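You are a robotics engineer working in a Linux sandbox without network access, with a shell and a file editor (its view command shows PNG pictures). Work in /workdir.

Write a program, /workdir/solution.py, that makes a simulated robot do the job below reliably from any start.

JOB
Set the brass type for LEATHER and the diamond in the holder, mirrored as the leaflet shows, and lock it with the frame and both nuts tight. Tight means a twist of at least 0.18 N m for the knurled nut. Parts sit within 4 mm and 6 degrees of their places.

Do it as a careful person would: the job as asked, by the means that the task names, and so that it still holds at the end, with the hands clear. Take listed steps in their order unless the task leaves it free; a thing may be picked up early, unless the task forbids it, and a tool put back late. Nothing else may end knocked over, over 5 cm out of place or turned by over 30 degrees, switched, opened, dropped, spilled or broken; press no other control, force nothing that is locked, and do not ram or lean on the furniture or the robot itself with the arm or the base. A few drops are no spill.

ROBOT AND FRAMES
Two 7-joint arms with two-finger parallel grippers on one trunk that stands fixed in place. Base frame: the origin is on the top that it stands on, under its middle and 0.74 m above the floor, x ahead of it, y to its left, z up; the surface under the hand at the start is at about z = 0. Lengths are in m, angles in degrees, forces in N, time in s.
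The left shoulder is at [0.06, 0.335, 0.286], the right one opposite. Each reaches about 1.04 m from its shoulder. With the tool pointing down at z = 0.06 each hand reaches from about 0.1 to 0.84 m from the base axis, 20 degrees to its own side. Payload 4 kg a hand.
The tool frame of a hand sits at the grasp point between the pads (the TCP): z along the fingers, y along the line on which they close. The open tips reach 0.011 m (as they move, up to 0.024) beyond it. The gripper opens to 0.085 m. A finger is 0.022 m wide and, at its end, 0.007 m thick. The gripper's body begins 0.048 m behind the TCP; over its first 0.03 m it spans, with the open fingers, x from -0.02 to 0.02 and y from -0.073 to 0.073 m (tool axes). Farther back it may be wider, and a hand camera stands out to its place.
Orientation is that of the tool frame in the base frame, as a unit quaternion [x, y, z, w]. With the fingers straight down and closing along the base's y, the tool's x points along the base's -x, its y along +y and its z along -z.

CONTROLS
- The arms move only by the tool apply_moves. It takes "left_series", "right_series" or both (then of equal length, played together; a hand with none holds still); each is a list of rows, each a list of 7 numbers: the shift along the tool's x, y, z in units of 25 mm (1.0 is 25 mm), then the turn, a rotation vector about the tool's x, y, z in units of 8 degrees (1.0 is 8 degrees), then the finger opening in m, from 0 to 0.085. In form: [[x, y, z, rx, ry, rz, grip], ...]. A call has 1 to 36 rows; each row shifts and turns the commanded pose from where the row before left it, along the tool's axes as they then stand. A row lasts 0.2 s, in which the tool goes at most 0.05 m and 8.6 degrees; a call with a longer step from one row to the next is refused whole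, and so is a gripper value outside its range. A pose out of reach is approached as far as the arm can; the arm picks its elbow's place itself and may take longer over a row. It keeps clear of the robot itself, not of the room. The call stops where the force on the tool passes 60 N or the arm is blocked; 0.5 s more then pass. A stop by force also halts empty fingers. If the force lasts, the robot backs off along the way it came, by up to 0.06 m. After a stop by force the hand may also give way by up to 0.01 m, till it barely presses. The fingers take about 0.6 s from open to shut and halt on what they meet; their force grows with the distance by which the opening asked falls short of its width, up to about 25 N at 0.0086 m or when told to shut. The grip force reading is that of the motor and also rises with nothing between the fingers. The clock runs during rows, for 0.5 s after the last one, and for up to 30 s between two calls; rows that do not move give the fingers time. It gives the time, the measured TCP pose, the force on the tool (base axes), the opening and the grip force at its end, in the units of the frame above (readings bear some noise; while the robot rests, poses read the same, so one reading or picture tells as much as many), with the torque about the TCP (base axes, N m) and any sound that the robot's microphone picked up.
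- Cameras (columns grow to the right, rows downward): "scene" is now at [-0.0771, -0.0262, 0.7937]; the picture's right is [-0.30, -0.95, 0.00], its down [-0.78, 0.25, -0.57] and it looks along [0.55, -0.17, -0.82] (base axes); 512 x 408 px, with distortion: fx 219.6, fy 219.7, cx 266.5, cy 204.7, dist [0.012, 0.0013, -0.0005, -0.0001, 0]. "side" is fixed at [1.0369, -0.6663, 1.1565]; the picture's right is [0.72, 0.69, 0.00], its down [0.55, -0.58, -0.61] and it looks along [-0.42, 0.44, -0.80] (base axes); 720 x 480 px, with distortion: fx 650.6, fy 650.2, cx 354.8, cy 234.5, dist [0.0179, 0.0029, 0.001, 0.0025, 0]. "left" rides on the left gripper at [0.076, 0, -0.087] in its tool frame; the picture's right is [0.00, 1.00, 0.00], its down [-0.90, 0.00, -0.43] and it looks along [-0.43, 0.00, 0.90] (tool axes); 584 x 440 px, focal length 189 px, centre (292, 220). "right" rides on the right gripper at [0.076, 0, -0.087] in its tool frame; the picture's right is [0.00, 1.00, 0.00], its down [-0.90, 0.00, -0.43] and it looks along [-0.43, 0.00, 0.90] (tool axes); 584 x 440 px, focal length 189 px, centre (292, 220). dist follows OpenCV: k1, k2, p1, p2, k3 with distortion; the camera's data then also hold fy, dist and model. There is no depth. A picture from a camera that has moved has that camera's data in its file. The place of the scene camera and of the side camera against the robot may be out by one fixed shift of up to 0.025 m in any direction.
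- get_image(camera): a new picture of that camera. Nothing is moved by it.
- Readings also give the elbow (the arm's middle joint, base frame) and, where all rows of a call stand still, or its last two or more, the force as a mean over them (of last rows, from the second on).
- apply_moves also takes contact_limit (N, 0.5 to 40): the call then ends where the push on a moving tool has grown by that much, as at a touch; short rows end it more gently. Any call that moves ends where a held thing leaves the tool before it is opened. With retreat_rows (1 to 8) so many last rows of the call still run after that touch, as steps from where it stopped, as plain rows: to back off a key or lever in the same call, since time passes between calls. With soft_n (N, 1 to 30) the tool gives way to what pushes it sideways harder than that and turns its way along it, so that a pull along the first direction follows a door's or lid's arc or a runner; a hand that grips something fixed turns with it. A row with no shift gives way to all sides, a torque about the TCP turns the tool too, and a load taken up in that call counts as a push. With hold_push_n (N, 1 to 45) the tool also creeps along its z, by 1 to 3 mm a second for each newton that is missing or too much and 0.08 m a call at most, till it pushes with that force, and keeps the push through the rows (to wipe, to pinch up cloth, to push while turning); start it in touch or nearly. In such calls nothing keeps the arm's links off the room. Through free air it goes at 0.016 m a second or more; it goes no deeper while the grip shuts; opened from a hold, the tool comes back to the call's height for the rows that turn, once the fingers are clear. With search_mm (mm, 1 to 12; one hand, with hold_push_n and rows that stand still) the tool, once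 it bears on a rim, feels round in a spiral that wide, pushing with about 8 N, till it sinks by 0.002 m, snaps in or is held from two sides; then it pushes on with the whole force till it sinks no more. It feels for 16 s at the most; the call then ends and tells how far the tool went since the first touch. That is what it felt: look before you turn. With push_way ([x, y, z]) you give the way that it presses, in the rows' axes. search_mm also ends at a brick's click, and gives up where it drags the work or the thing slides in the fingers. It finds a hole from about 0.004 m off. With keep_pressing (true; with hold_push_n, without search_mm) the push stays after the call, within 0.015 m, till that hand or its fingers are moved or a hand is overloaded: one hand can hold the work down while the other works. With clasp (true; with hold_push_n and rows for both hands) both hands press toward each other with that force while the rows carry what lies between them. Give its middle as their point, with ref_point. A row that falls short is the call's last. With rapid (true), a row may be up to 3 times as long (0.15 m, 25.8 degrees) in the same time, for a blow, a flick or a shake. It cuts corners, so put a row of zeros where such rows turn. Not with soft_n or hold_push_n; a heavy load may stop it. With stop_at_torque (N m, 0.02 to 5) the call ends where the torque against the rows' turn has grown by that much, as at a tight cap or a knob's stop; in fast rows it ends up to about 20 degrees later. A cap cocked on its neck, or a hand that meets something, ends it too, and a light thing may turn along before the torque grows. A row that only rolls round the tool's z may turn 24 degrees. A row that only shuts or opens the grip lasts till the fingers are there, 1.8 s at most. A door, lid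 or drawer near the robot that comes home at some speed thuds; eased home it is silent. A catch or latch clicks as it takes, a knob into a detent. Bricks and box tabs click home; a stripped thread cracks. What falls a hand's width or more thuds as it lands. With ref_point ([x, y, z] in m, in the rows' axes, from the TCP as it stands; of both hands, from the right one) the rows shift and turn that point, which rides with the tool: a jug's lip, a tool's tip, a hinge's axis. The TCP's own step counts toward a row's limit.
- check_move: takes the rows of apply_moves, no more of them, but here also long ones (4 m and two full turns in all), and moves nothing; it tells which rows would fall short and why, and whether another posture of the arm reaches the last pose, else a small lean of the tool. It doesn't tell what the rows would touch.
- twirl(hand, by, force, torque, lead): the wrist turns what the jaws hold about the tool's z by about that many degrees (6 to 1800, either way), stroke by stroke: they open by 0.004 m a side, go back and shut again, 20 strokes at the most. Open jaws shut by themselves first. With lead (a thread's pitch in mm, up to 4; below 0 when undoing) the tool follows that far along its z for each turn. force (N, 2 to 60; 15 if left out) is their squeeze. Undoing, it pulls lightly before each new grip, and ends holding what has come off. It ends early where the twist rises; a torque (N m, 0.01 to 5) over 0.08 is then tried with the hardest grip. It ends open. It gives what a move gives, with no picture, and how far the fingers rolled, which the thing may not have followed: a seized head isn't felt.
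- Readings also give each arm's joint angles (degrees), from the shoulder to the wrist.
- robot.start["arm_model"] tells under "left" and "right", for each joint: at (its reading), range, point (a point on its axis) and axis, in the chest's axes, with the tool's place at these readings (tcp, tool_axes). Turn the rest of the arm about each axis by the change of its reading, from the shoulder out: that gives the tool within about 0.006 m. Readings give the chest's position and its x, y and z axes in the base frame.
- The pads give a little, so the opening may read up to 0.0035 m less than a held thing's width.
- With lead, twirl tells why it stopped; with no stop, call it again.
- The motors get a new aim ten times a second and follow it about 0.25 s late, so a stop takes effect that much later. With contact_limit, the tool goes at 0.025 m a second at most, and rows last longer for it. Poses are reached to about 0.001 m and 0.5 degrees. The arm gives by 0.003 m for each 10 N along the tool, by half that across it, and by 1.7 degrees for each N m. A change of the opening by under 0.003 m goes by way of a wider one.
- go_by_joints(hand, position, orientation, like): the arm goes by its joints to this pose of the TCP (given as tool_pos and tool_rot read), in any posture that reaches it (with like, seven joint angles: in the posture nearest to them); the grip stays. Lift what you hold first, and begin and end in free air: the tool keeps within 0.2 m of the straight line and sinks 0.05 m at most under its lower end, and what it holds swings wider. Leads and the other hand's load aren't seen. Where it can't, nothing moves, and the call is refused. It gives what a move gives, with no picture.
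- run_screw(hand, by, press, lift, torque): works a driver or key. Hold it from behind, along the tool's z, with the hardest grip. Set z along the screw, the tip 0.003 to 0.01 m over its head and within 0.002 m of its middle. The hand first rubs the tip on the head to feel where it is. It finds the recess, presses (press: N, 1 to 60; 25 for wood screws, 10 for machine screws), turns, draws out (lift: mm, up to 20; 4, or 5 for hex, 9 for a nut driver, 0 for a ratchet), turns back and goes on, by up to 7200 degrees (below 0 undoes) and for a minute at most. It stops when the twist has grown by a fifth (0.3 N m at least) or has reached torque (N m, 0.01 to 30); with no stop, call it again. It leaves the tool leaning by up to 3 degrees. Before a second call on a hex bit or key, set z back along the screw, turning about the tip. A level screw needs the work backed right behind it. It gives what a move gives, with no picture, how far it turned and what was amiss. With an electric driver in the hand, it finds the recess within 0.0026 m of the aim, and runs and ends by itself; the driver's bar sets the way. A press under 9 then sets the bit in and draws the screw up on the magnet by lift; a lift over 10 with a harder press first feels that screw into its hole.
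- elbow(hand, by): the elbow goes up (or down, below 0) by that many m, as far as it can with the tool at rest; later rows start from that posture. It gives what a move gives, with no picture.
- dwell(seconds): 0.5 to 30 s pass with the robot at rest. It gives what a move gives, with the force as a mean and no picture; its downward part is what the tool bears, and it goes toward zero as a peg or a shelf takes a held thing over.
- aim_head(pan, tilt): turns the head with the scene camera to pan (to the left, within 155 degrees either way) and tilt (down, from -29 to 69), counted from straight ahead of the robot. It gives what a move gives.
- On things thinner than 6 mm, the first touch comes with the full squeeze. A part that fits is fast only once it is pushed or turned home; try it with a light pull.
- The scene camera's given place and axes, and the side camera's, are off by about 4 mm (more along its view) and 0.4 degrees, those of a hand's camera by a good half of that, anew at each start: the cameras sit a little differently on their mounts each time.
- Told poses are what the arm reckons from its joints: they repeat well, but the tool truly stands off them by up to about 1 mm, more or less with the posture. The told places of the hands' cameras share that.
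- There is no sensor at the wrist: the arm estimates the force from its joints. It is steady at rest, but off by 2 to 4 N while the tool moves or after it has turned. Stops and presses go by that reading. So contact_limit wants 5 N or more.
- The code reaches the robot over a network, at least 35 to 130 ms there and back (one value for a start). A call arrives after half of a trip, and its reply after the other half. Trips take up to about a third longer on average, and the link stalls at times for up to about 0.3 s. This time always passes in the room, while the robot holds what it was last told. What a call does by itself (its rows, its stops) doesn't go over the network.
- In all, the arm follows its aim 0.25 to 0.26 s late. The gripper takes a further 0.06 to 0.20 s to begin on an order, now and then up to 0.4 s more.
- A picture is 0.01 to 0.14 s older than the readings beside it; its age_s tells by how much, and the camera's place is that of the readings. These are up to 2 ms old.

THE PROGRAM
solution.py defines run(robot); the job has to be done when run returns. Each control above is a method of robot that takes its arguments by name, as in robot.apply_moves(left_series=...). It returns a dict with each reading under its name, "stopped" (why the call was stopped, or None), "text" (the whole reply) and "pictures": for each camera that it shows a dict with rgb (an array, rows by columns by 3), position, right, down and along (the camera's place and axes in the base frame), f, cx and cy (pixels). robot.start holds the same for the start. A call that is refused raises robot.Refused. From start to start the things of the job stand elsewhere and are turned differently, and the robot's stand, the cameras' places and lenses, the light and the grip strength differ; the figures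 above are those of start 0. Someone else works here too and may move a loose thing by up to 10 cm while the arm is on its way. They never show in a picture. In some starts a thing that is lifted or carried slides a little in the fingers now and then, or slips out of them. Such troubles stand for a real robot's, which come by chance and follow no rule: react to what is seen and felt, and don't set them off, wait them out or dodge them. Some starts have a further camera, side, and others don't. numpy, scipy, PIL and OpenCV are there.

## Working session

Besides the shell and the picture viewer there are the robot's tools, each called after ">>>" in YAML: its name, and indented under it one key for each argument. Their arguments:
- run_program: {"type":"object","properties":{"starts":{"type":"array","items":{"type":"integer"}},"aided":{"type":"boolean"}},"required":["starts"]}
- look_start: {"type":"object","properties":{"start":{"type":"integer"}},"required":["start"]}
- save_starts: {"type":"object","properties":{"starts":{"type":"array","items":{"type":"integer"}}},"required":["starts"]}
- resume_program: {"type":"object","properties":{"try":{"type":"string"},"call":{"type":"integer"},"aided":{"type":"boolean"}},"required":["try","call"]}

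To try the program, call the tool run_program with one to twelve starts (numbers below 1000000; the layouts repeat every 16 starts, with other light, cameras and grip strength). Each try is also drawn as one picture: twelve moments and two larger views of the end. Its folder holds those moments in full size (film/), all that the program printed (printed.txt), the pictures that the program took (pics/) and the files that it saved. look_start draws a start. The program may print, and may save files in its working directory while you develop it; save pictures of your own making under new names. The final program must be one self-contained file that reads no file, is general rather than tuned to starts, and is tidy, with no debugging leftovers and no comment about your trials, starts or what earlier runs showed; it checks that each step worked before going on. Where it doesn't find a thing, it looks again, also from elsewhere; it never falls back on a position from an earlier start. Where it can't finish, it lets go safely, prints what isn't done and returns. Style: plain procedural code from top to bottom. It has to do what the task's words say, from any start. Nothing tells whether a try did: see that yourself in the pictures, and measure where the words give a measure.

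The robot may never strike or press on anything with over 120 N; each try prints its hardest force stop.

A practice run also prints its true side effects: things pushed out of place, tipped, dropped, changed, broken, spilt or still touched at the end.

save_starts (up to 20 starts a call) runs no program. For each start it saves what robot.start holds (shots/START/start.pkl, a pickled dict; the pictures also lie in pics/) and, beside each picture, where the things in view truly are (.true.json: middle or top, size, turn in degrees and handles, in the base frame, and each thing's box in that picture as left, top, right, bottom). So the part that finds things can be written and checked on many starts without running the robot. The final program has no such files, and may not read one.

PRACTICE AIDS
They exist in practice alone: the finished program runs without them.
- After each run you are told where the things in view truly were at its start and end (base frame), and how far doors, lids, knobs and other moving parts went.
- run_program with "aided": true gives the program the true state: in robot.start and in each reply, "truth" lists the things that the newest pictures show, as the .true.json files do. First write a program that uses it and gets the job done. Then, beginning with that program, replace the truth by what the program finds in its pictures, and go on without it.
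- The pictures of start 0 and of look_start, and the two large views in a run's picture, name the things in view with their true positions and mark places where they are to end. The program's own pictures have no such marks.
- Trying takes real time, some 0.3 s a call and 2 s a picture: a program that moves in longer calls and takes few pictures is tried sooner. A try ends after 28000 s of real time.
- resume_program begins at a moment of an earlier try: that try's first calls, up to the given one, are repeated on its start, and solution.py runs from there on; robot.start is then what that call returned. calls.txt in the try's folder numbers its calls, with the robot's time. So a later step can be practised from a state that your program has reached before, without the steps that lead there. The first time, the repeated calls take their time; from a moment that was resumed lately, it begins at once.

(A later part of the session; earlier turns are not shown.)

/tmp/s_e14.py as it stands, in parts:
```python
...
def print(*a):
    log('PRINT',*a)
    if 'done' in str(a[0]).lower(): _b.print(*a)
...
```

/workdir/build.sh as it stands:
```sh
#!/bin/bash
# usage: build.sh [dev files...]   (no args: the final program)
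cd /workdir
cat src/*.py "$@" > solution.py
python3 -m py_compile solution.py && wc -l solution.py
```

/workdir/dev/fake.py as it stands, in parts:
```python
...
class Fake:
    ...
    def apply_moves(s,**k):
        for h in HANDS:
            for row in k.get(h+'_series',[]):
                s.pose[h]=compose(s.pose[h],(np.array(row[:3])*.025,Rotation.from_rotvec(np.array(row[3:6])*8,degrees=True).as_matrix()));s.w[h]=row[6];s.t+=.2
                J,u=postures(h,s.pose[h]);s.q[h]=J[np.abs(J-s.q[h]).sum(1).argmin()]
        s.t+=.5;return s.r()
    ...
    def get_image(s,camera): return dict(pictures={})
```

View /workdir/runs/024_start76/film.png

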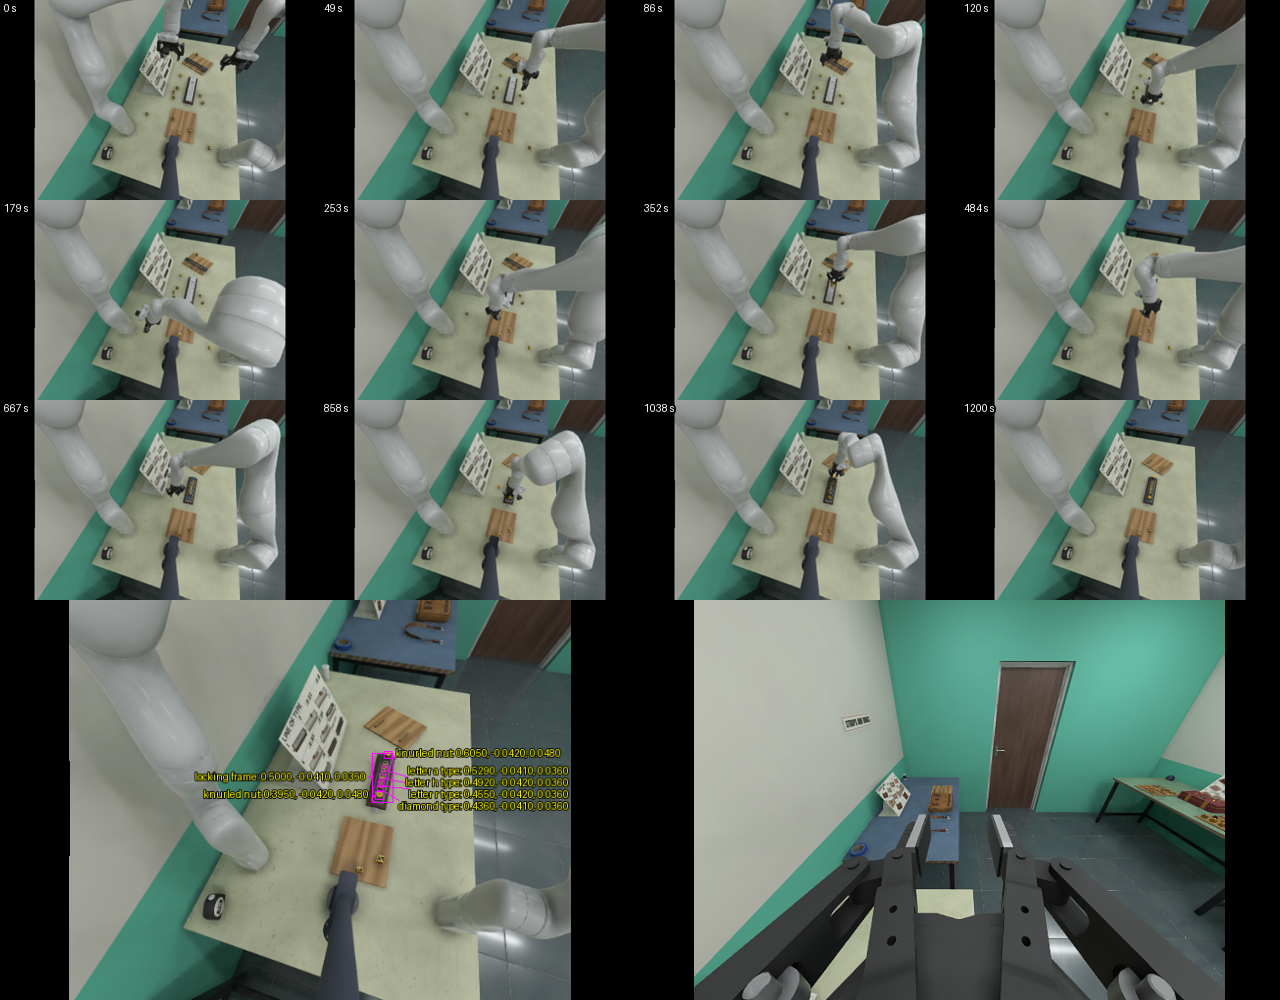

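```bash
cd /workdir; for d in runs/024*; do echo $d $(grep " press " $d/log.txt | awk '$(NF-1)>24 && $(NF-1)<27{print $NF}' | head -3) '|' $(grep -h "twirl" $d/log.txt | awk '{printf "%s/%s%s ", $4,$5,($6=="None"?"":"s")}') '|' $(grep VERIFY $d/log.txt | sed 's/.*) //' | cut -c1-6); done; cat runs/014_start0/printed.txt | tail -40 | cut -c1-200; echo; cat runs/015_start0/printed.txt | tail -40 | cut -c1-200; ls runs/015_start0
```

```text
runs/024_start75 25.8 25.6 24.8 | 0.2/720 0.2/720 0.2/720 0.2/2s 0.2/2s 0.4/30 0.2/720 0.2/720 0.2/720 0.2/2s 0.2/0s 0.4/30 0.18/1s 0.18/2s | 1 the 2 the
runs/024_start76 39.5 40.2 40.2 | 0.2/720 0.2/720 0.2/720 0.2/11s 0.2/2s 0.4/30 0.2/720 0.2/720 0.2/720 0.2/11s 0.2/1s 0.4/1s 0.4/1s 0.18/2s 0.18/1s | 2 the 1 the
runs/024_start77 34.1 34.5 | 0.2/720 0.2/720 0.2/720 0.2/11s 0.2/2s 0.4/30 0.2/720 0.2/720 0.2/720 0.2/2s 0.2/1s 0.4/30 0.18/0s 0.18/0s | 0 the 0 the
runs/024_start78 31.3 31.9 | 0.2/720 0.2/720 0.2/720 0.2/11s 0.2/2s 0.4/30 0.2/720 0.2/720 0.2/720 0.2/11s 0.2/2s 0.4/30 0.18/57s 0.18/0s | 57 the 0 the
runs/024_start79 36.7 36.7 | 0.2/720 0.2/720 0.2/720 0.2/11s 0.2/2s 0.4/30 0.2/720 0.2/720 0.2/720 0.2/12s 0.2/1s 0.4/30 0.18/1s 0.18/2s | 1 the 2 the
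runs/024_start80 21 21.1 20.8 | 0.2/720 0.2/720 0.2/720 0.2/2s 0.2/30s 0.4/30 0.2/720 0.2/720 0.2/720 0.2/2s 0.2/2s 0.4/30 0.18/1s 0.18/60 | 1 the 60 Non
runs/024_start81 25.9 26.1 25.6 | 0.2/720 0.2/720 0.2/720 0.2/27s 0.2/2s 0.4/30 0.2/720 0.2/720 0.2/720 0.2/12s 0.2/1s 0.4/30 0.18/18s 0.18/15s | 18 the 15 the
runs/024_start82 29.2 28.6 | 0.2/720 0.2/720 0.2/720 0.2/11s 0.2/2s 0.4/30 0.2/720 0.2/720 0.2/720 0.2/11s 0.2/2s 0.4/30 0.18/2s 0.18/2s | 2 the 2 the
runs/024_start83 36.8 36.9 | 0.2/720 0.2/720 0.2/720 0.2/12s 0.2/2s 0.4/30 0.2/720 0.2/720 0.2/720 0.2/12s 0.2/2s 0.4/30 0.18/31s 0.18/2s | 31 the 2 the
runs/024_start84 32.8 33 32.9 | 0.2/720 0.2/720 0.2/720 0.2/12s 0.2/2s 0.4/2s 0.4/30 0.2/720 0.2/720 0.2/720 0.2/11s 0.2/1s 0.4/30 0.18/0s 0.18/2s | 0 the 2 the
runs/024_start85 31.1 31.1 30 | 0.2/720 0.2/720 0.2/720 0.2/2s 0.2/0s 0.4/30 0.2/720 0.2/720 0.2/720 0.2/11s 0.2/2s 0.4/30 0.18/17s 0.18/0s | 17 the 0 the
runs/024_start86 42 41.8 | 0.2/720 0.2/720 0.2/720 0.2/11s 0.2/1s 0.4/11s 0.4/1s 0.2/720 0.2/720 0.2/720 0.2/2s 0.2/1s 0.4/1s 0.4/1s 0.18/1s 0.18/1s | 1 the 1 the

calls.txt
film
film.png
log.txt
pics
printed.txt
solution.py
v101_n.pkl
v102_n.pkl
v103_n.pkl
v104_n.pkl
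v105_n.pkl
v106_n.pkl
v107_n.pkl
v108_n.pkl
v109_n.pkl
v110_n.pkl
v111_n.pkl
v112_n.pkl
v113_n.pkl
v114_n.pkl
v115_n.pkl
v116_n.pkl
v117_n.pkl
v118_n.pkl
v119_n.pkl
v120_n.pkl
v121_n.pkl
v122_n.pkl
v123_n.pkl
v124_n.pkl
```

```bash
cd /workdir; cut -c1-220 runs/014_start0/log.txt | tail -40; echo; cut -c1-220 runs/015_start0/log.txt | tail -50; sed -n '/^def run/,$p' runs/015_start0/solution.py | tail -45; grep -n "twirl" runs/024_start80/calls.txt | cut -c1-200
```

```text
['stopped', 'text', 'time_s', 'left_tool_pos', 'left_tool_rot', 'left_wrist_force', 'left_mean force', 'left_wrist_torque', 'left_width', 'left_finger_force', 'left_joint angles', 'left_elbow', 'right_tool_pos', 'right_t
0.18 ['fingers rolled: 2.0', 'strokes: 2', 'stopped: the twist at the wrist rose to the torque asked for'] 533.6 ['stopped', 'text', 'time_s', 'chest position', 'chest axes', 'head pan, tilt', 'fingers rolled', 'strokes'
[('locki', [0.501, -0.043, 0.035], -180.0, 0), ('knurl', [0.605, -0.042, 0.048], 28.0, 0)]
0.25 ['fingers rolled: 90.0', 'strokes: 2'] 542.7 
[('locki', [0.501, -0.043, 0.035], -180.0, 0), ('knurl', [0.605, -0.042, 0.048], 28.0, 0)]
0.3 ['fingers rolled: 90.0', 'strokes: 3'] 566.1 
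[('locki', [0.501, -0.043, 0.035], -180.0, 0), ('knurl', [0.605, -0.042, 0.048], 27.0, 0)]
0.4 ['fingers rolled: 90.0', 'strokes: 2'] 580.8 
[('locki', [0.501, -0.043, 0.035], -180.0, 0), ('knurl', [0.605, -0.042, 0.048], 26.0, 0)]
0.5 ['fingers rolled: 90.0', 'strokes: 2'] 603.3 
[('locki', [0.501, -0.043, 0.035], -180.0, 0), ('knurl', [0.605, -0.042, 0.048], 26.0, 0)]
0.7 ['fingers rolled: 90.0', 'strokes: 2'] 617.3 
[('locki', [0.501, -0.043, 0.035], -180.0, 0), ('knurl', [0.605, -0.042, 0.048], 25.0, 0)]
1.0 ['fingers rolled: 90.0', 'strokes: 2'] 638.0 
[('locki', [0.501, -0.043, 0.035], -180.0, 0), ('knurl', [0.605, -0.042, 0.048], 25.0, 0)]
1.5 ['fingers rolled: 90.0', 'strokes: 2'] 652.0 
[('locki', [0.501, -0.043, 0.035], -180.0, 0), ('knurl', [0.605, -0.042, 0.048], 25.0, 0)]

open back [(np.float64(5.4), -0.16), (np.float64(2.1), -0.07), (np.float64(-1.5), -0.06)] 0.0387 0.0 [('knurl', [0.605, -0.042, 0.048], 30.0, 0)]
open fwd [(np.float64(0.1), -0.06), (np.float64(1.8), -0.16), (np.float64(3.8), -0.11), (np.float64(5.5), -0.13), (np.float64(7.3), -0.13)] 0.0387 0.0 [('knurl', [0.605, -0.042, 0.048], 30.0, 0)]
shut [(np.float64(7.3), -0.23)] 0.0251 25.1 [('knurl', [0.605, -0.042, 0.048], 30.0, 0)]
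shut fwd [(np.float64(7.9), -0.07), (np.float64(8.4), -0.11), (np.float64(9.2), 0.04), (np.float64(9.6), 0.05), (np.float64(10.2), 0.06), (np.float64(10.8), 0.02)] 0.0251 25.2 [('knurl', [0.605, -0.042, 0.048], 29.0, 0)]
shut fwd [(np.float64(12.1), 0.06), (np.float64(13.4), 0.09), (np.float64(14.9), 0.09), (np.float64(16.3), 0.01), (np.float64(17.5), 0.14), (np.float64(19.1), 0.0)] 0.0257 24.9 [('knurl', [0.605, -0.042, 0.048], 28.0, 0)
shut fwd [(np.float64(24.4), 0.12), (np.float64(30.2), 0.0), (np.float64(35.4), -0.07), (np.float64(40.4), 0.18)] 0.0251 24.8 [('knurl', [0.605, -0.042, 0.048], 28.0, 0)]
open [(np.float64(40.9), -0.22)] 0.0387 0.0 [('knurl', [0.605, -0.042, 0.048], 28.0, 0)]
open fwd [(np.float64(42.6), -0.15), (np.float64(44.3), -0.13), (np.float64(46.2), -0.26)] 0.0387 0.0 [('knurl', [0.605, -0.042, 0.048], 28.0, 0)]
shut [(np.float64(46.1), -0.17)] 0.0257 25.1 [('knurl', [0.605, -0.042, 0.048], 28.0, 0)]
0.15 0.19999999999999574 stopped in row 2 (left hand): the torque grew by the amount asked; the commanded pose is now the measured one [-0.1, 0.08, -0.04]
open [(np.float64(46.3), 0.05)] 0.0381 0.1 [('knurl', [0.605, -0.042, 0.048], 28.0, 0)]
back [(np.float64(39.0), 0.05), (np.float64(31.8), 0.11)] 0.0381 0.1 [('knurl', [0.605, -0.042, 0.048], 28.0, 0)]
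fwd [(np.float64(33.4), -0.01), (np.float64(35.4), 0.0)] 0.0381 0.1 [('knurl', [0.605, -0.042, 0.048], 28.0, 0)]
shut [(np.float64(35.4), -0.02)] 0.0251 25.0 [('knurl', [0.605, -0.042, 0.048], 28.0, 0)]
0.2 2.0 stopped in row 4 (left hand): the torque grew by the amount asked; the commanded pose is now the measured one [-0.11, 0.58, 0.07]
open [(np.float64(37.3), 0.07)] 0.0384 0.1 [('knurl', [0.605, -0.042, 0.048], 28.0, 0)]
back [(np.float64(29.8), 0.01), (np.float64(22.8), 0.15)] 0.0384 0.1 [('knurl', [0.605, -0.042, 0.048], 28.0, 0)]
fwd [(np.float64(24.4), 0.0), (np.float64(26.1), 0.1)] 0.0384 0.1 [('knurl', [0.605, -0.042, 0.048], 28.0, 0)]
shut [(np.float64(26.1), 0.13)] 0.026 24.7 [('knurl', [0.605, -0.042, 0.048], 28.0, 0)]
0.25 17.6 None [-0.03, 0.08, 0.0]
open [(np.float64(44.2), -0.28)] 0.0381 0.2 [('knurl', [0.605, -0.042, 0.048], 27.0, 0)]
back [(np.float64(37.0), -0.13), (np.float64(30.0), -0.05)] 0.0381 0.1 [('knurl', [0.605, -0.042, 0.048], 27.0, 0)]
fwd [(np.float64(31.7), -0.06), (np.float64(33.5), 0.03)] 0.0381 0.0 [('knurl', [0.605, -0.042, 0.048], 27.0, 0)]
shut [(np.float64(33.5), 0.07)] 0.0257 25.1 [('knurl', [0.605, -0.042, 0.048], 27.0, 0)]
0.3 17.6 None [-0.02, -0.12, 0.03]
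open [(np.float64(51.6), -0.12)] 0.0381 0.1 [('knurl', [0.605, -0.042, 0.048], 26.0, 0)]
back [(np.float64(44.4), -0.14), (np.float64(37.3), -0.09)] 0.0381 0.1 [('knurl', [0.605, -0.042, 0.048], 26.0, 0)]
fwd [(np.float64(38.9), -0.15), (np.float64(40.6), -0.06)] 0.0381 0.1 [('knurl', [0.605, -0.042, 0.048], 26.0, 0)]
def run(robot):
    job=resume(robot,True);H='left'
    def step(deg,n,tag,**o):
        out=[]
        for i in range(n):
            r=robot.apply_moves(**{H+'_series':[[0,0,0,0,0,deg/8,job.grip[H]]]},**o);job.reading=r
            out.append((joints_of(job,H)[6],r[H+'_wrist_torque'][2])+((r['stopped'][:30],) if r['stopped'] else ()))
        job.aim[H]=tool_pose(job,H)
        log(tag,out,job.reading[H+'_width'],job.reading[H+'_finger_force'],ntruth(job,H,'n')[1][1:])
    step(-4,3,'open back');step(2,5,'open fwd')
    job.grip[H]=0;step(0,1,'shut')
    step(0.7,6,'shut fwd');step(1.5,6,'shut fwd');step(6,4,'shut fwd')
    job.grip[H]=0.038;step(0,1,'open');step(2,3,'open fwd')
    for tq in (0.15,0.2,0.25,0.3):
        job.grip[H]=0;step(0,1,'shut');a=joints_of(job,H)[6]
        r=robot.apply_moves(**{H+'_series':[[0,0,0,0,0,1/8,0]]*20},stop_at_torque=tq);job.reading=r;log(tq,joints_of(job,H)[6]-a,r['stopped'],r[H+'_wrist_torque'])
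        job.grip[H]=0.038;step(0,1,'open');step(-8,2,'back');step(2,2,'fwd')
376:376 661.9 s twirl
377:377 719.9 s twirl
378:378 777.9 s twirl
379:379 798.6 s twirl
380:380 812.1 s twirl
381:381 817.6 s twirl
404:404 907.2 s twirl
405:405 966.1 s twirl
406:406 1024.7 s twirl
407:407 1036.3 s twirl
408:408 1047.8 s twirl
409:409 1053.9 s twirl
419:419 1079.1 s twirl
427:427 1095.2 s twirl
```

```bash
cd /workdir; for d in runs/017* runs/02[1-4]*; do echo $(grep " press " $d/log.txt | awk '$(NF-1)>17 && $(NF-1)<27 && $(NF-2)=="w" && $NF>5{print $NF}' | sort -n | awk '{a[NR]=$1} END{print a[int((NR+1)/2)]}') ${d#runs/} '|' $(grep -h "twirl" $d/log.txt | awk '$5<720{printf "%s/%s%s ", $4,$5,($6=="None"?"":"s")}') ; done | sort -n | head -60; cat dev/r0.py; grep -n "" runs/024_start80/calls.txt | sed -n 368,378p
```

```text
017_start32 | 0.2/691s 0.2/2s 0.2/2s 0.2/1s 0.2/0s 0.2/0s 0.5/40 0.2/2s 0.2/2s 0.5/40
017_start33 | 0.2/2s 0.2/1s 0.5/40 0.2/11s 0.5/40
017_start34 |
017_start35 | 0.2/11s 0.2/2s 0.2/2s 0.2/1s 0.2/0s 0.2/1s 0.2/1s 0.5/1s 0.2/11s 0.2/2s 0.2/0s 0.2/1s 0.2/2s 0.2/0s 0.2/1s 0.5/40
017_start36 | 0.2/11s 0.2/2s 0.2/2s 0.2/2s 0.2/2s 0.2/182s 0.2/1s 0.5/40 0.2/21s 0.2/2s 0.5/40
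017_start37 |
017_start38 | 0.2/12s 0.2/1s 0.5/40 0.2/11s 0.2/1s 0.5/40
017_start39 | 0.2/2s 0.2/2s 0.2/0s 0.2/2s 0.2/1s 0.2/0s 0.2/1s 0.5/40 0.2/12s 0.2/1s 0.5/40
20.3 021_start46 |
20.9 024_start80 | 0.2/2s 0.2/30s 0.4/30 0.2/2s 0.2/2s 0.4/30 0.18/1s 0.18/60
22.8 022_start60 |
023_start72 |
23.8 021_start47 | 0.2/2s 0.2/2s 0.4/30 0.2/11s 0.2/2s 0.4/30
24.8 023_start69 | 0.2/12s 0.2/2s 0.4/30 0.2/11s 0.2/1s 0.4/30
25.8 024_start75 | 0.2/2s 0.2/2s 0.4/30 0.2/2s 0.2/0s 0.4/30 0.18/1s 0.18/2s
25.9 024_start81 | 0.2/27s 0.2/2s 0.4/30 0.2/12s 0.2/1s 0.4/30 0.18/18s 0.18/15s
27 021_start40 |
27.7 023_start64 | 0.2/12s 0.2/2s 0.4/30 0.2/11s 0.2/2s 0.4/30
27.9 023_start70 | 0.2/2s 0.2/1s 0.4/30 0.2/2s 0.2/2s 0.4/30
28.8 024_start82 | 0.2/11s 0.2/2s 0.4/30 0.2/11s 0.2/2s 0.4/30 0.18/2s 0.18/2s
28.9 022_start56 |
28.9 022_start63 |
30.6 021_start44 |
30.8 024_start85 | 0.2/2s 0.2/0s 0.4/30 0.2/11s 0.2/2s 0.4/30 0.18/17s 0.18/0s
31.5 022_start58 |
31.8 021_start45 | 0.2/11s 0.2/2s 0.4/30 0.2/690s 0.2/1s 0.4/30
31.8 022_start59 | 0.2/12s 0.2/2s 0.4/30 0.2/11s 0.2/2s 0.4/2s 0.4/30
31.9 024_start78 | 0.2/11s 0.2/2s 0.4/30 0.2/11s 0.2/2s 0.4/30 0.18/57s 0.18/0s
32.7 023_start66 | 0.2/11s 0.2/2s 0.4/30 0.2/11s 0.2/1s 0.4/30
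32.8 024_start84 | 0.2/12s 0.2/2s 0.4/2s 0.4/30 0.2/11s 0.2/1s 0.4/30 0.18/0s 0.18/2s
33.7 021_start53 | 0.2/11s 0.2/1s 0.4/30 0.2/2s 0.2/1s 0.4/30
33.8 021_start42 |
33.8 024_start77 | 0.2/11s 0.2/2s 0.4/30 0.2/2s 0.2/1s 0.4/30 0.18/0s 0.18/0s
33.9 023_start71 | 0.2/12s 0.2/1s 0.4/30 0.2/2s 0.2/2s 0.4/1s 0.4/30
34.8 023_start65 | 0.2/12s 0.2/1s 0.4/30 0.2/11s 0.2/2s 0.4/1s 0.4/30
35.8 021_start50 | 0.2/11s 0.2/1s 0.4/30 0.2/11s 0.2/1s 0.4/30
36 022_start61 |
36.7 024_start79 | 0.2/11s 0.2/2s 0.4/30 0.2/12s 0.2/1s 0.4/30 0.18/1s 0.18/2s
36.7 024_start83 | 0.2/12s 0.2/2s 0.4/30 0.2/12s 0.2/2s 0.4/30 0.18/31s 0.18/2s
36.8 023_start67 | 0.2/12s 0.2/2s 0.4/30 0.2/11s 0.2/2s 0.4/30
36.9 022_start57 |
37.7 021_start41 |
37.8 023_start74 | 0.2/11s 0.2/1s 0.4/30 0.2/2s 0.2/1s 0.4/30
39.7 023_start68 | 0.2/2s 0.2/2s 0.4/2s 0.4/30 0.2/12s 0.2/1s 0.4/1s 0.4/30
39.8 024_start76 | 0.2/11s 0.2/2s 0.4/30 0.2/11s 0.2/1s 0.4/1s 0.4/1s 0.18/2s 0.18/1s
40.6 021_start43 |
41.8 024_start86 | 0.2/11s 0.2/1s 0.4/11s 0.4/1s 0.2/2s 0.2/1s 0.4/1s 0.4/1s 0.18/1s 0.18/1s
43.9 022_start62 |
def resume(robot,frame=False):
    job=setup(robot);job.parts=[];job.n=100
    job.camera_error={'left':np.array([1.739,-0.219,-1.026,0.079,0.150,0.217]),'right':np.array([1.823,0.634,-1.678,-0.035,0.39,-0.191])};job.holder=flat_pose(0.5003,-0.0421,0,0.03)
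    for k,s in seats()[:9 if frame else 8]: job.parts.append(SimpleNamespace(kind=k,pose=compose(job.holder,s),held=False,set=True,floor=0))
    for k,p,f in [('nut',(.665,.058,.0115,0),0),('nut',(.903,.013,.0205,0),.009),('N',(.174,-.074,.021,0),.009)]+([] if frame else [('frame',(.806,-.092,.0235,98),.009)]): job.parts.append(SimpleNamespace(kind=k,pose=flat_pose(*p),held=False,set=False,floor=f))
    for h in HANDS: job.grip[h]=min(job.reading[h+'_width'],0.085)
    return job
368:368 604.7 s apply_moves
369:369 605.4 s apply_moves
370:370 606.8 s apply_moves
371:371 607.6 s apply_moves
372:372 608.3 s apply_moves
373:373 611.2 s apply_moves
374:374 612.6 s apply_moves
375:375 613.4 s apply_moves
376:376 661.9 s twirl
377:377 719.9 s twirl
378:378 777.9 s twirl
```

```bash
cd /workdir; grep -n "twirl" runs/024_start86/calls.txt | head -4;  grep -B3 -A3 "twirl 720" runs/024_start86/log.txt | head -12 | cut -c1-200; grep "plan nut" runs/024_start8[06]/log.txt | cut -c1-150
cat > solution.py <<'E'
import numpy as np
def run(robot):
    H=min(('left','right'),key=lambda h:robot.start[h+'_tool_pos'][2])
    def yaw():
        T=robot.get_image(camera=H)['truth'];p=np.array(robot.start[H+'_tool_pos'])
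        t=min([t for t in T if t['name']=='knurled nut'],key=lambda t:np.linalg.norm(np.array(t['centre'])-p));return t['yaw'],t['centre'][2]
    def tw(**k):
        r=robot.twirl(hand=H,**k);print(k,r['fingers rolled'],r.get('strokes'),(r['stopped'] or '')[:60],yaw(),round(r['time_s']),r[H+'_tool_pos'],r[H+'_joint angles'][6]);return r
    print(yaw())
    tw(by=640,lead=1,torque=.2)
    for i in range(25):
        if tw(by=8,torque=.08)['stopped']: break
    for tq in (.08,.12,.12,.16,.16,.2,.2,.25,.25,.3,.3,.35,.4):
        tw(by=35,torque=tq)
    for i in range(3): tw(by=120,torque=.45,force=60)
E
```

```text
352:352 653.8 s twirl
353:353 712.1 s twirl
354:354 770.2 s twirl
355:355 782.2 s twirl
586 sighted 337 nut  [0.4 -0.3 0 0 0 0] 0.0612 (nut off [-1.3 0.7 0.5] -73 0)
604 press [0.3 0.5 6.6] 0.004 stop (0.4 0.1 0.6) w 26 42
605 insert ok [0.3 0.5 6.6]
605 twirl 720 0.2 720 None
654 twirl 720 0.2 720 None
712 twirl 720 0.2 720 None
770 twirl 720 0.2 11 the twist at the wrist rose to the torqu
782 twirl 720 0.2 1 the twist at the wrist rose to the torqu
803 twirl 30 0.4 11 the twist at the wrist rose to the torqu
815 twirl 30 0.4 1 the twist at the wrist rose to the torqu
826 tighten (nut off [-1.3 -0.1 -1.9] -63 0)
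--
runs/024_start80/log.txt:535 == plan nut [903 13.9 20.5] skip 0 (right move lean 40 to [500 57.9 11.5]) cpu 4.77
runs/024_start80/log.txt:588 == plan nut [500 57.7 11.5] skip 0 (right seat lean 0 to [394 -42.3 48]) cpu 0.789
runs/024_start80/log.txt:820 == plan nut [665 58.1 11.5] skip 0 (left seat lean 0 to [605 -44.1 48]) cpu 0.771
runs/024_start86/log.txt:583 == plan nut [541 -176 11.5] skip 0 (right seat lean 0 to [322 -168 48]) cpu 0.805
runs/024_start86/log.txt:828 == plan nut [567 -305 11.5] skip 0 (right seat lean 0 to [471 -317 48]) cpu 0.793
```

>>> resume_program:
  try: "024_start86"
  call: 353
  aided: true

```text
start 86: the program ran to its end; ended at 1092 s after 57 calls; force stops 0; side effects: none; picture: runs/025_start86/film.png
truly, at the start (base frame, m): letter l type middle [0.406, -0.005, 0.012], turned 63.0 degrees; letter e type middle [0.285, -0.256, 0.012], turned 135.0 degrees; letter a type middle [0.297, 0.08, 0.021], turned -132.0 degrees; letter t type middle [-0.041, -0.116, 0.012], turned -23.0 degrees; letter h type middle [0.426, -0.115, 0.012], turned -21.0 degrees; letter e type middle [0.328, -0.327, 0.012], turned 169.0 degrees; letter r type middle [0.495, -0.118, 0.012], turned -28.0 degrees; diamond type middle [0.191, -0.151, 0.012], turned 9.0 degrees; locking frame middle [0.558, -0.512, 0.024], turned 48.0 degrees; knurled nut middle [0.566, -0.304, 0.012], turned 137.0 degrees; knurled nut middle [0.54, -0.176, 0.012], turned -73.0 degrees; leaflet middle [0.673, -0.068, 0.133], turned -50.0 degrees; frame rest middle [0.587, -0.539, 0.011], turned -42.0 degrees; type board middle [0.217, 0.038, 0.005], turned -39.0 degrees
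truly, at the end (base frame, m): letter l type middle [0.439, -0.286, 0.036], turned -45.0 degrees; letter e type middle [0.377, -0.224, 0.036], turned -45.0 degrees; letter a type middle [0.415, -0.262, 0.036], turned -45.0 degrees; letter t type middle [0.402, -0.249, 0.036], turned -45.0 degrees; letter h type middle [0.389, -0.236, 0.036], turned -45.0 degrees; letter e type middle [0.428, -0.275, 0.036], turned -45.0 degrees; letter r type middle [0.364, -0.211, 0.036], turned -45.0 degrees; diamond type middle [0.352, -0.199, 0.036], turned -45.0 degrees; locking frame middle [0.395, -0.241, 0.035], turned -45.0 degrees; knurled nut middle [0.566, -0.304, 0.012], turned 137.0 degrees; knurled nut middle [0.32, -0.168, 0.048], turned -68.0 degrees; type board middle [0.217, 0.038, 0.005], turned -39.0 degrees; letter n type middle [0.158, 0.006, 0.021], turned -41.0 degrees; letter f type middle [0.156, 0.087, 0.021], turned -34.0 degrees; leaflet middle [0.673, -0.068, 0.133], turned -50.0 degrees
.1675, 0.0744] -121.1
{'by': 8, 'torque': 0.08} 8.0 1  (-10.0, 0.049) 807 [0.3198, -0.1674, 0.0743] -127.9
{'by': 8, 'torque': 0.08} 8.0 1  (-16.0, 0.049) 812 [0.3206, -0.1677, 0.0743] -133.5
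{'by': 8, 'torque': 0.08} 8.0 1  (-24.0, 0.049) 817 [0.3207, -0.1676, 0.0743] -139.9
{'by': 8, 'torque': 0.08} 0.0 2 the twist at the wrist rose to the torque asked for (-33.0, 0.049) 828 [0.3206, -0.1677, 0.0741] -146.6
{'by': 35, 'torque': 0.08} 1.0 2 the twist at the wrist rose to the torque asked for (-34.0, 0.049) 840 [0.3207, -0.1676, 0.074] -148.4
{'by': 35, 'torque': 0.12} 2.0 2 the twist at the wrist rose to the torque asked for (-37.0, 0.049) 857 [0.3204, -0.1678, 0.0737] -150.7
{'by': 35, 'torque': 0.12} 2.0 2 the twist at the wrist rose to the torque asked for (-39.0, 0.049) 875 [0.3202, -0.1678, 0.0737] -152.7
{'by': 35, 'torque': 0.16} 11.0 2 the twist at the wrist rose to the torque asked for (-46.0, 0.048) 892 [0.3201, -0.1678, 0.0735] -159.8
{'by': 35, 'torque': 0.16} 2.0 2 the twist at the wrist rose to the torque asked for (-51.0, 0.048) 909 [0.3202, -0.1679, 0.0735] -129.8
{'by': 35, 'torque': 0.2} 18.0 2 the twist at the wrist rose to the torque asked for (-58.0, 0.048) 922 [0.3206, -0.1677, 0.0734] -145.8
{'by': 35, 'torque': 0.2} 1.0 2 the twist at the wrist rose to the torque asked for (-59.0, 0.048) 934 [0.3212, -0.1674, 0.0734] -146.4
{'by': 35, 'torque': 0.25} 0.0 2 the twist at the wrist rose to the torque asked for (-61.0, 0.048) 945 [0.3219, -0.1673, 0.0734] -148.0
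{'by': 35, 'torque': 0.25} 0.0 2 the twist at the wrist rose to the torque asked for (-62.0, 0.048) 957 [0.3224, -0.1673, 0.0732] -149.0
{'by': 35, 'torque': 0.3} 1.0 2 the twist at the wrist rose to the torque asked for (-63.0, 0.048) 968 [0.3224, -0.1673, 0.0731] -150.5
{'by': 35, 'torque': 0.3} 1.0 2 the twist at the wrist rose to the torque asked for (-63.0, 0.048) 980 [0.3223, -0.1671, 0.0731] -151.1
{'by': 35, 'torque': 0.35} 31.0 4 the twist at the wrist rose to the torque asked for (-64.0, 0.048) 1008 [0.3222, -0.1661, 0.0729] -129.5
{'by': 35, 'torque': 0.4} 35.0 2  (-65.0, 0.048) 1020 [0.323, -0.1677, 0.0728] -155.8
{'by': 120, 'torque': 0.45, 'force': 60} 120.0 4  (-66.0, 0.048) 1054 [0.3215, -0.1677, 0.0738] -153.0
{'by': 120, 'torque': 0.45, 'force': 60} 120.0 2  (-67.0, 0.048) 1079 [0.3211, -0.1678, 0.0742] -151.2
{'by': 120, 'torque': 0.45, 'force': 60} 1.0 2 the twist at the wrist rose to the torque asked for (-68.0, 0.048) 1092 [0.3213, -0.1676, 0.0743] -157.1
```

>>> resume_program:
  try: "024_start80"
  call: 377
  aided: true

```text
start 80: the program ran to its end; ended at 1070 s after 55 calls; force stops 0; side effects: none; picture: runs/026_start80/film.png
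truly, at the start (base frame, m): letter l type middle [0.457, 0.032, 0.012], turned -116.0 degrees; letter e type middle [0.267, -0.296, 0.012], turned -114.0 degrees; letter a type middle [0.164, 0.033, 0.021], turned -6.0 degrees; letter t type middle [0.472, -0.179, 0.012], turned 156.0 degrees; letter h type middle [0.49, -0.122, 0.012], turned -7.0 degrees; letter e type middle [0.228, 0.167, 0.012], turned -50.0 degrees; letter r type middle [0.316, -0.138, 0.012], turned -178.0 degrees; diamond type middle [0.389, 0.099, 0.012], turned 61.0 degrees; locking frame middle [0.806, -0.092, 0.024], turned 98.0 degrees; knurled nut middle [0.665, 0.058, 0.012], turned 111.0 degrees; knurled nut middle [0.903, 0.013, 0.021], turned 6.0 degrees; leaflet middle [0.618, 0.264, 0.133], turned -7.0 degrees; letter n type middle [0.174, -0.074, 0.021], turned -2.0 degrees; type board middle [0.2, -0.012, 0.005], turned 0.0 degrees
truly, at the end (base frame, m): letter l type middle [0.562, -0.042, 0.036], turned 0.0 degrees; letter e type middle [0.547, -0.043, 0.036], turned 0.0 degrees; letter a type middle [0.529, -0.042, 0.036], turned 0.0 degrees; letter t type middle [0.51, -0.042, 0.036], turned 0.0 degrees; letter h type middle [0.492, -0.043, 0.036], turned 0.0 degrees; letter e type middle [0.475, -0.042, 0.036], turned 0.0 degrees; letter r type middle [0.456, -0.042, 0.036], turned 0.0 degrees; diamond type middle [0.439, -0.042, 0.036], turned -1.0 degrees; locking frame middle [0.5, -0.043, 0.035], turned 180.0 degrees; knurled nut middle [0.665, 0.058, 0.012], turned 111.0 degrees; knurled nut middle [0.395, -0.042, 0.048], turned -18.0 degrees; type board middle [0.2, -0.012, 0.005], turned 0.0 degrees; letter n type middle [0.174, -0.074, 0.021], turned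 -2.0 degrees; letter f type middle [0.122, -0.012, 0.021], turned 5.0 degrees; leaflet middle [0.618, 0.264, 0.133], turned -7.0 degrees
0 1  (59.0, 0.049) 786 [0.3939, -0.0419, 0.0762] -96.2
{'by': 8, 'torque': 0.08} 8.0 1  (52.0, 0.049) 791 [0.3939, -0.0419, 0.0762] -102.3
{'by': 8, 'torque': 0.08} 8.0 1  (43.0, 0.049) 796 [0.394, -0.042, 0.0761] -108.2
{'by': 8, 'torque': 0.08} 8.0 1  (36.0, 0.049) 801 [0.3941, -0.042, 0.0761] -114.4
{'by': 8, 'torque': 0.08} 8.0 1  (27.0, 0.049) 806 [0.3941, -0.042, 0.0761] -121.2
{'by': 8, 'torque': 0.08} 8.0 1  (19.0, 0.049) 811 [0.3941, -0.042, 0.0761] -127.3
{'by': 8, 'torque': 0.08} 8.0 1  (11.0, 0.049) 816 [0.3942, -0.0419, 0.076] -133.7
{'by': 8, 'torque': 0.08} 8.0 1  (3.0, 0.049) 820 [0.3942, -0.042, 0.076] -140.4
{'by': 8, 'torque': 0.08} 1.0 2 the twist at the wrist rose to the torque asked for (1.0, 0.049) 832 [0.3942, -0.042, 0.0759] -141.9
{'by': 35, 'torque': 0.08} 2.0 2 the twist at the wrist rose to the torque asked for (-1.0, 0.049) 843 [0.394, -0.0416, 0.0752] -143.2
{'by': 35, 'torque': 0.12} 2.0 2 the twist at the wrist rose to the torque asked for (-6.0, 0.049) 855 [0.3939, -0.0417, 0.0752] -147.4
{'by': 35, 'torque': 0.12} 2.0 2 the twist at the wrist rose to the torque asked for (-10.0, 0.048) 872 [0.3941, -0.0415, 0.075] -150.2
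{'by': 35, 'torque': 0.16} 2.0 2 the twist at the wrist rose to the torque asked for (-13.0, 0.048) 889 [0.3945, -0.0414, 0.0749] -152.6
{'by': 35, 'torque': 0.16} 2.0 2 the twist at the wrist rose to the torque asked for (-14.0, 0.048) 906 [0.3949, -0.0416, 0.0752] -155.3
{'by': 35, 'torque': 0.2} 16.0 2 the twist at the wrist rose to the torque asked for (-14.0, 0.048) 925 [0.3946, -0.0415, 0.0753] -132.4
{'by': 35, 'torque': 0.2} 35.0 1  (-15.0, 0.048) 932 [0.3944, -0.0417, 0.0755] -160.4
{'by': 35, 'torque': 0.25} 35.0 1  (-15.0, 0.048) 944 [0.3944, -0.0419, 0.0755] -152.4
{'by': 35, 'torque': 0.25} 35.0 3  (-16.0, 0.048) 971 [0.3942, -0.0411, 0.0756] -129.3
{'by': 35, 'torque': 0.3} 35.0 1  (-16.0, 0.048) 976 [0.3943, -0.0416, 0.0759] -160.0
{'by': 35, 'torque': 0.3} 35.0 2  (-16.0, 0.048) 996 [0.394, -0.0418, 0.0756] -139.7
{'by': 35, 'torque': 0.35} 35.0 1  (-16.0, 0.048) 1003 [0.3939, -0.0417, 0.0759] -170.4
{'by': 35, 'torque': 0.4} 35.0 1  (-17.0, 0.048) 1016 [0.3937, -0.0422, 0.0764] -149.1
{'by': 120, 'torque': 0.45, 'force': 60} 120.0 2  (-17.0, 0.048) 1035 [0.3941, -0.0419, 0.0769] -149.8
{'by': 120, 'torque': 0.45, 'force': 60} 120.0 2  (-17.0, 0.048) 1052 [0.3944, -0.0415, 0.0773] -150.1
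{'by': 120, 'torque': 0.45, 'force': 60} 120.0 2  (-18.0, 0.048) 1070 [0.3944, -0.0412, 0.0773] -150.4
```

```bash
cd /workdir
cat > solution.py <<'E'
import numpy as np
def run(robot):
    H=min(('left','right'),key=lambda h:robot.start[h+'_tool_pos'][2])
    def yaw():
        T=robot.get_image(camera=H)['truth'];p=np.array(robot.start[H+'_tool_pos'])
        t=[t for t in T if t['name']=='knurled nut' and np.linalg.norm(np.array(t['centre'])-p)<.08];return t and t[0]['yaw']
    def tw(**k):
        r=robot.twirl(hand=H,**k);print(k,r['fingers rolled'],(r['stopped'] or '')[:9],yaw(),r[H+'_tool_pos'][2],r[H+'_joint angles'][6]);return r
    def mv(tag,rows,**k):
        r=robot.apply_moves(**{H+'_series':rows},**k)
        if tag: print(tag,(r['stopped'] or '')[10:60],round(r['time_s']),r[H+'_tool_pos'],r[H+'_joint angles'][6],r[H+'_width'],r[H+'_wrist_force'],r[H+'_wrist_torque'][2])
        return r
    tw(by=720,lead=1,torque=.2);tw(by=720,lead=1,torque=.2);tw(by=720,lead=1,torque=.2);r=tw(by=30,torque=.4)
    w=0.018
    for F in (20,30,40,45):
        z=r[H+'_tool_pos'][2];q=r[H+'_joint angles'][6]
        r=mv('',[[0,0,-(0.088-z)/.025/2,0,0,0,0.04]]*2)
        r=mv('',[[0,0,0,0,0,-2,w]]*(5 if F==20 else 2))
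        r=mv('touch',[[0,0,.08,0,0,0,w]]*6,contact_limit=9)
        r=mv('press',[[0,0,0,0,0,0,w]]*3,hold_push_n=F)
        r=mv('roll',[[0,0,0,0,0,2/8,w]]*15,hold_push_n=F)
        r=mv('',[[0,0,-.4,0,0,0,w]]*2);r=mv('free',[[0,0,0,0,0,0,.04]])
        print('F',F,'yaw',yaw())
E
```

```text
(no output)
```

>>> resume_program:
  try: "024_start80"
  call: 377
  aided: true

```text
start 80: the program ran to its end; ended at 876 s after 40 calls; force stops 0; side effects: none; picture: runs/027_start80/film.png
truly, at the start (base frame, m): letter l type middle [0.457, 0.032, 0.012], turned -116.0 degrees; letter e type middle [0.267, -0.296, 0.012], turned -114.0 degrees; letter a type middle [0.164, 0.033, 0.021], turned -6.0 degrees; letter t type middle [0.472, -0.179, 0.012], turned 156.0 degrees; letter h type middle [0.49, -0.122, 0.012], turned -7.0 degrees; letter e type middle [0.228, 0.167, 0.012], turned -50.0 degrees; letter r type middle [0.316, -0.138, 0.012], turned -178.0 degrees; diamond type middle [0.389, 0.099, 0.012], turned 61.0 degrees; locking frame middle [0.806, -0.092, 0.024], turned 98.0 degrees; knurled nut middle [0.665, 0.058, 0.012], turned 111.0 degrees; knurled nut middle [0.903, 0.013, 0.021], turned 6.0 degrees; leaflet middle [0.618, 0.264, 0.133], turned -7.0 degrees; letter n type middle [0.174, -0.074, 0.021], turned -2.0 degrees; type board middle [0.2, -0.012, 0.005], turned 0.0 degrees
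truly, at the end (base frame, m): letter l type middle [0.562, -0.042, 0.036], turned 0.0 degrees; letter e type middle [0.547, -0.043, 0.036], turned 0.0 degrees; letter a type middle [0.529, -0.042, 0.036], turned 0.0 degrees; letter t type middle [0.51, -0.042, 0.036], turned 0.0 degrees; letter h type middle [0.492, -0.043, 0.036], turned 0.0 degrees; letter e type middle [0.475, -0.042, 0.036], turned 0.0 degrees; letter r type middle [0.456, -0.042, 0.036], turned 0.0 degrees; diamond type middle [0.439, -0.042, 0.036], turned -1.0 degrees; locking frame middle [0.5, -0.043, 0.035], turned 180.0 degrees; knurled nut middle [0.665, 0.058, 0.012], turned 111.0 degrees; knurled nut middle [0.395, -0.042, 0.048], turned -16.0 degrees; type board middle [0.2, -0.012, 0.005], turned 0.0 degrees; letter n type middle [0.174, -0.074, 0.021], turned -2.0 degrees; letter f type middle [0.122, -0.012, 0.021], turned 5.0 degrees; leaflet middle [0.618, 0.264, 0.133], turned -7.0 degrees; frame rest middle [0.846, -0.086, 0.011], turned 8.0 degrees
{'by': 720, 'lead': 1, 'torque': 0.2} 720.0  -5.0 0.0752 -147.8
{'by': 720, 'lead': 1, 'torque': 0.2} 2.0 the twist -14.0 0.075 -15.8
{'by': 720, 'lead': 1, 'torque': 0.2} 212.0 the twist -15.0 0.0752 -40.1
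{'by': 30, 'torque': 0.4} 30.0  -16.0 0.0753 -63.0
touch  row 6 (right hand): the force on the tool changed 836 [0.3944, -0.0418, 0.0839] -27.2 0.0176 [1.9, -0.2, -0.1] 0.11
press  838 [0.3942, -0.0416, 0.0838] -27.3 0.0184 [-3.0, -5.2, 21.2] 0.1
roll  841 [0.3975, -0.0404, 0.0839] -50.6 0.0188 [0.5, -3.0, 21.8] 0.33
free  843 [0.3941, -0.0416, 0.0936] -49.8 0.0396 [0.9, 1.3, -0.5] 0.06
F 20 yaw -16.0
touch  row 5 (right hand): the force on the tool changed 847 [0.3947, -0.0416, 0.0839] -26.7 0.0176 [-0.9, -0.3, 0.9] -0.01
press  848 [0.3945, -0.0415, 0.0837] -26.9 0.0188 [-6.5, -6.4, 29.4] -0.14
roll  852 [0.3978, -0.04, 0.0837] -50.5 0.0188 [-0.1, -4.1, 30.4] 0.18
free  854 [0.3975, -0.0404, 0.0838] -50.3 0.0396 [0.1, -0.4, -2.4] 0.0
F 30 yaw -16.0
touch  row 6 (right hand): the force on the tool changed 857 [0.3974, -0.0401, 0.084] -33.4 0.0176 [0.9, -1.0, -0.2] -0.01
press  859 [0.3964, -0.0392, 0.0834] -33.2 0.02 [-5.8, -7.8, 36.7] 0.03
roll  863 [0.4028, -0.0386, 0.0834] -58.1 0.0196 [2.5, -6.1, 39.8] 0.18
free  865 [0.4015, -0.038, 0.084] -57.3 0.0396 [1.7, -1.5, 0.0] 0.09
F 40 yaw -16.0
touch  row 6 (right hand): the force on the tool changed 869 [0.4018, -0.038, 0.0842] -37.8 0.0176 [0.1, -1.6, 0.7] 0.13
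press  870 [0.3999, -0.0364, 0.083] -37.4 0.0212 [-6.8, -7.5, 37.0] 0.12
roll  874 [0.4065, -0.0368, 0.0829] -64.0 0.0196 [-0.2, -6.9, 43.9] 0.13
free  876 [0.4049, -0.0379, 0.0842] -63.1 0.0396 [-0.2, 0.3, -1.5] 0.18
F 45 yaw -16.0
```

```bash
cd /workdir; cat runs/027*/printed.txt; ./build.sh
```

```text
{'by': 720, 'lead': 1, 'torque': 0.2} 720.0  -5.0 0.0752 -147.8
{'by': 720, 'lead': 1, 'torque': 0.2} 2.0 the twist -14.0 0.075 -15.8
{'by': 720, 'lead': 1, 'torque': 0.2} 212.0 the twist -15.0 0.0752 -40.1
{'by': 30, 'torque': 0.4} 30.0  -16.0 0.0753 -63.0
touch  row 6 (right hand): the force on the tool changed 836 [0.3944, -0.0418, 0.0839] -27.2 0.0176 [1.9, -0.2, -0.1] 0.11
press  838 [0.3942, -0.0416, 0.0838] -27.3 0.0184 [-3.0, -5.2, 21.2] 0.1
roll  841 [0.3975, -0.0404, 0.0839] -50.6 0.0188 [0.5, -3.0, 21.8] 0.33
free  843 [0.3941, -0.0416, 0.0936] -49.8 0.0396 [0.9, 1.3, -0.5] 0.06
F 20 yaw -16.0
touch  row 5 (right hand): the force on the tool changed 847 [0.3947, -0.0416, 0.0839] -26.7 0.0176 [-0.9, -0.3, 0.9] -0.01
press  848 [0.3945, -0.0415, 0.0837] -26.9 0.0188 [-6.5, -6.4, 29.4] -0.14
roll  852 [0.3978, -0.04, 0.0837] -50.5 0.0188 [-0.1, -4.1, 30.4] 0.18
free  854 [0.3975, -0.0404, 0.0838] -50.3 0.0396 [0.1, -0.4, -2.4] 0.0
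F 30 yaw -16.0
touch  row 6 (right hand): the force on the tool changed 857 [0.3974, -0.0401, 0.084] -33.4 0.0176 [0.9, -1.0, -0.2] -0.01
press  859 [0.3964, -0.0392, 0.0834] -33.2 0.02 [-5.8, -7.8, 36.7] 0.03
roll  863 [0.4028, -0.0386, 0.0834] -58.1 0.0196 [2.5, -6.1, 39.8] 0.18
free  865 [0.4015, -0.038, 0.084] -57.3 0.0396 [1.7, -1.5, 0.0] 0.09
F 40 yaw -16.0
touch  row 6 (right hand): the force on the tool changed 869 [0.4018, -0.038, 0.0842] -37.8 0.0176 [0.1, -1.6, 0.7] 0.13
press  870 [0.3999, -0.0364, 0.083] -37.4 0.0212 [-6.8, -7.5, 37.0] 0.12
roll  874 [0.4065, -0.0368, 0.0829] -64.0 0.0196 [-0.2, -6.9, 43.9] 0.13
free  876 [0.4049, -0.0379, 0.0842] -63.1 0.0396 [-0.2, 0.3, -1.5] 0.18
F 45 yaw -16.0
1691 solution.py
```

```bash
cd /workdir; cat > solution.py <<'E'
import numpy as np
def run(robot):
    H=min(('left','right'),key=lambda h:robot.start[h+'_tool_pos'][2])
    def yaw():
        T=robot.get_image(camera=H)['truth'];p=np.array(robot.start[H+'_tool_pos'])
        t=[t for t in T if t['name']=='knurled nut' and np.linalg.norm(np.array(t['centre'])-p)<.08];return t and t[0]['yaw']
    def mv(rows,**k): return robot.apply_moves(**{H+'_series':rows},**k)
    def rd(g,n,key='_wrist_torque'): return [mv([[0]*6+[g]])[H+key][2] for i in range(n)]
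    r=robot.twirl(hand=H,by=700,lead=1,torque=.2);print(yaw(),r[H+'_joint angles'][6],r[H+'_width'])
    mv([[0,0,0,0,0,-2,0.036]]*7)
    out=open('log.txt','w')
    for i in range(22):
        mv([[0]*6+[0]]);r=mv([[0,0,0,0,0,1/8,0]]*3)
        a=[r[H+'_wrist_torque'][2]]+rd(0,5);b=rd(0.031,6)
        print(i,yaw(),r[H+'_joint angles'][6],r[H+'_width'],a,round(np.mean(a),3),round(np.mean(b),3),round(np.std(b),3),'diff',round(np.mean(a)-np.mean(b),3),file=out,flush=True)
    for s in (-1,1,-1,1):
        mv([[0]*6+[0]]);r=mv([[0,0,s*.04,0,0,0,0]]*8)
        a=[r[H+'_wrist_force'][2]]+rd(0,3,'_wrist_force');b=rd(0.031,4,'_wrist_force')
        print('pull',s,r[H+'_tool_pos'][2],a,b,file=out,flush=True)
        mv([[0,0,-s*.16,0,0,0,0.031]]*2)
E
```

```text
(no output)
```

>>> resume_program:
  try: "024_start80"
  call: 377
  aided: true

```text
start 80: the program ran to its end; ended at 1063 s after 351 calls; force stops 0; side effects: none; picture: runs/028_start80/film.png
truly, at the start (base frame, m): letter l type middle [0.457, 0.032, 0.012], turned -116.0 degrees; letter e type middle [0.267, -0.296, 0.012], turned -114.0 degrees; letter a type middle [0.164, 0.033, 0.021], turned -6.0 degrees; letter t type middle [0.472, -0.179, 0.012], turned 156.0 degrees; letter h type middle [0.49, -0.122, 0.012], turned -7.0 degrees; letter e type middle [0.228, 0.167, 0.012], turned -50.0 degrees; letter r type middle [0.316, -0.138, 0.012], turned -178.0 degrees; diamond type middle [0.389, 0.099, 0.012], turned 61.0 degrees; locking frame middle [0.806, -0.092, 0.024], turned 98.0 degrees; knurled nut middle [0.665, 0.058, 0.012], turned 111.0 degrees; knurled nut middle [0.903, 0.013, 0.021], turned 6.0 degrees; leaflet middle [0.618, 0.264, 0.133], turned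 -7.0 degrees; letter n type middle [0.174, -0.074, 0.021], turned -2.0 degrees; type board middle [0.2, -0.012, 0.005], turned 0.0 degrees
truly, at the end (base frame, m): letter l type middle [0.562, -0.042, 0.036], turned 0.0 degrees; letter e type middle [0.547, -0.043, 0.036], turned 0.0 degrees; letter a type middle [0.529, -0.042, 0.036], turned 0.0 degrees; letter t type middle [0.51, -0.042, 0.036], turned 0.0 degrees; letter h type middle [0.492, -0.043, 0.036], turned 0.0 degrees; letter e type middle [0.475, -0.042, 0.036], turned 0.0 degrees; letter r type middle [0.456, -0.042, 0.036], turned 0.0 degrees; diamond type middle [0.439, -0.042, 0.036], turned -1.0 degrees; locking frame middle [0.5, -0.043, 0.035], turned 180.0 degrees; knurled nut middle [0.665, 0.058, 0.012], turned 111.0 degrees; knurled nut middle [0.395, -0.042, 0.048], turned -15.0 degrees; type board middle [0.2, -0.012, 0.005], turned 0.0 degrees; letter n type middle [0.174, -0.074, 0.021], turned -2.0 degrees; letter f type middle [0.122, -0.012, 0.021], turned 5.0 degrees; leaflet middle [0.618, 0.264, 0.133], turned -7.0 degrees
15.0 -132.0 0.0388
```

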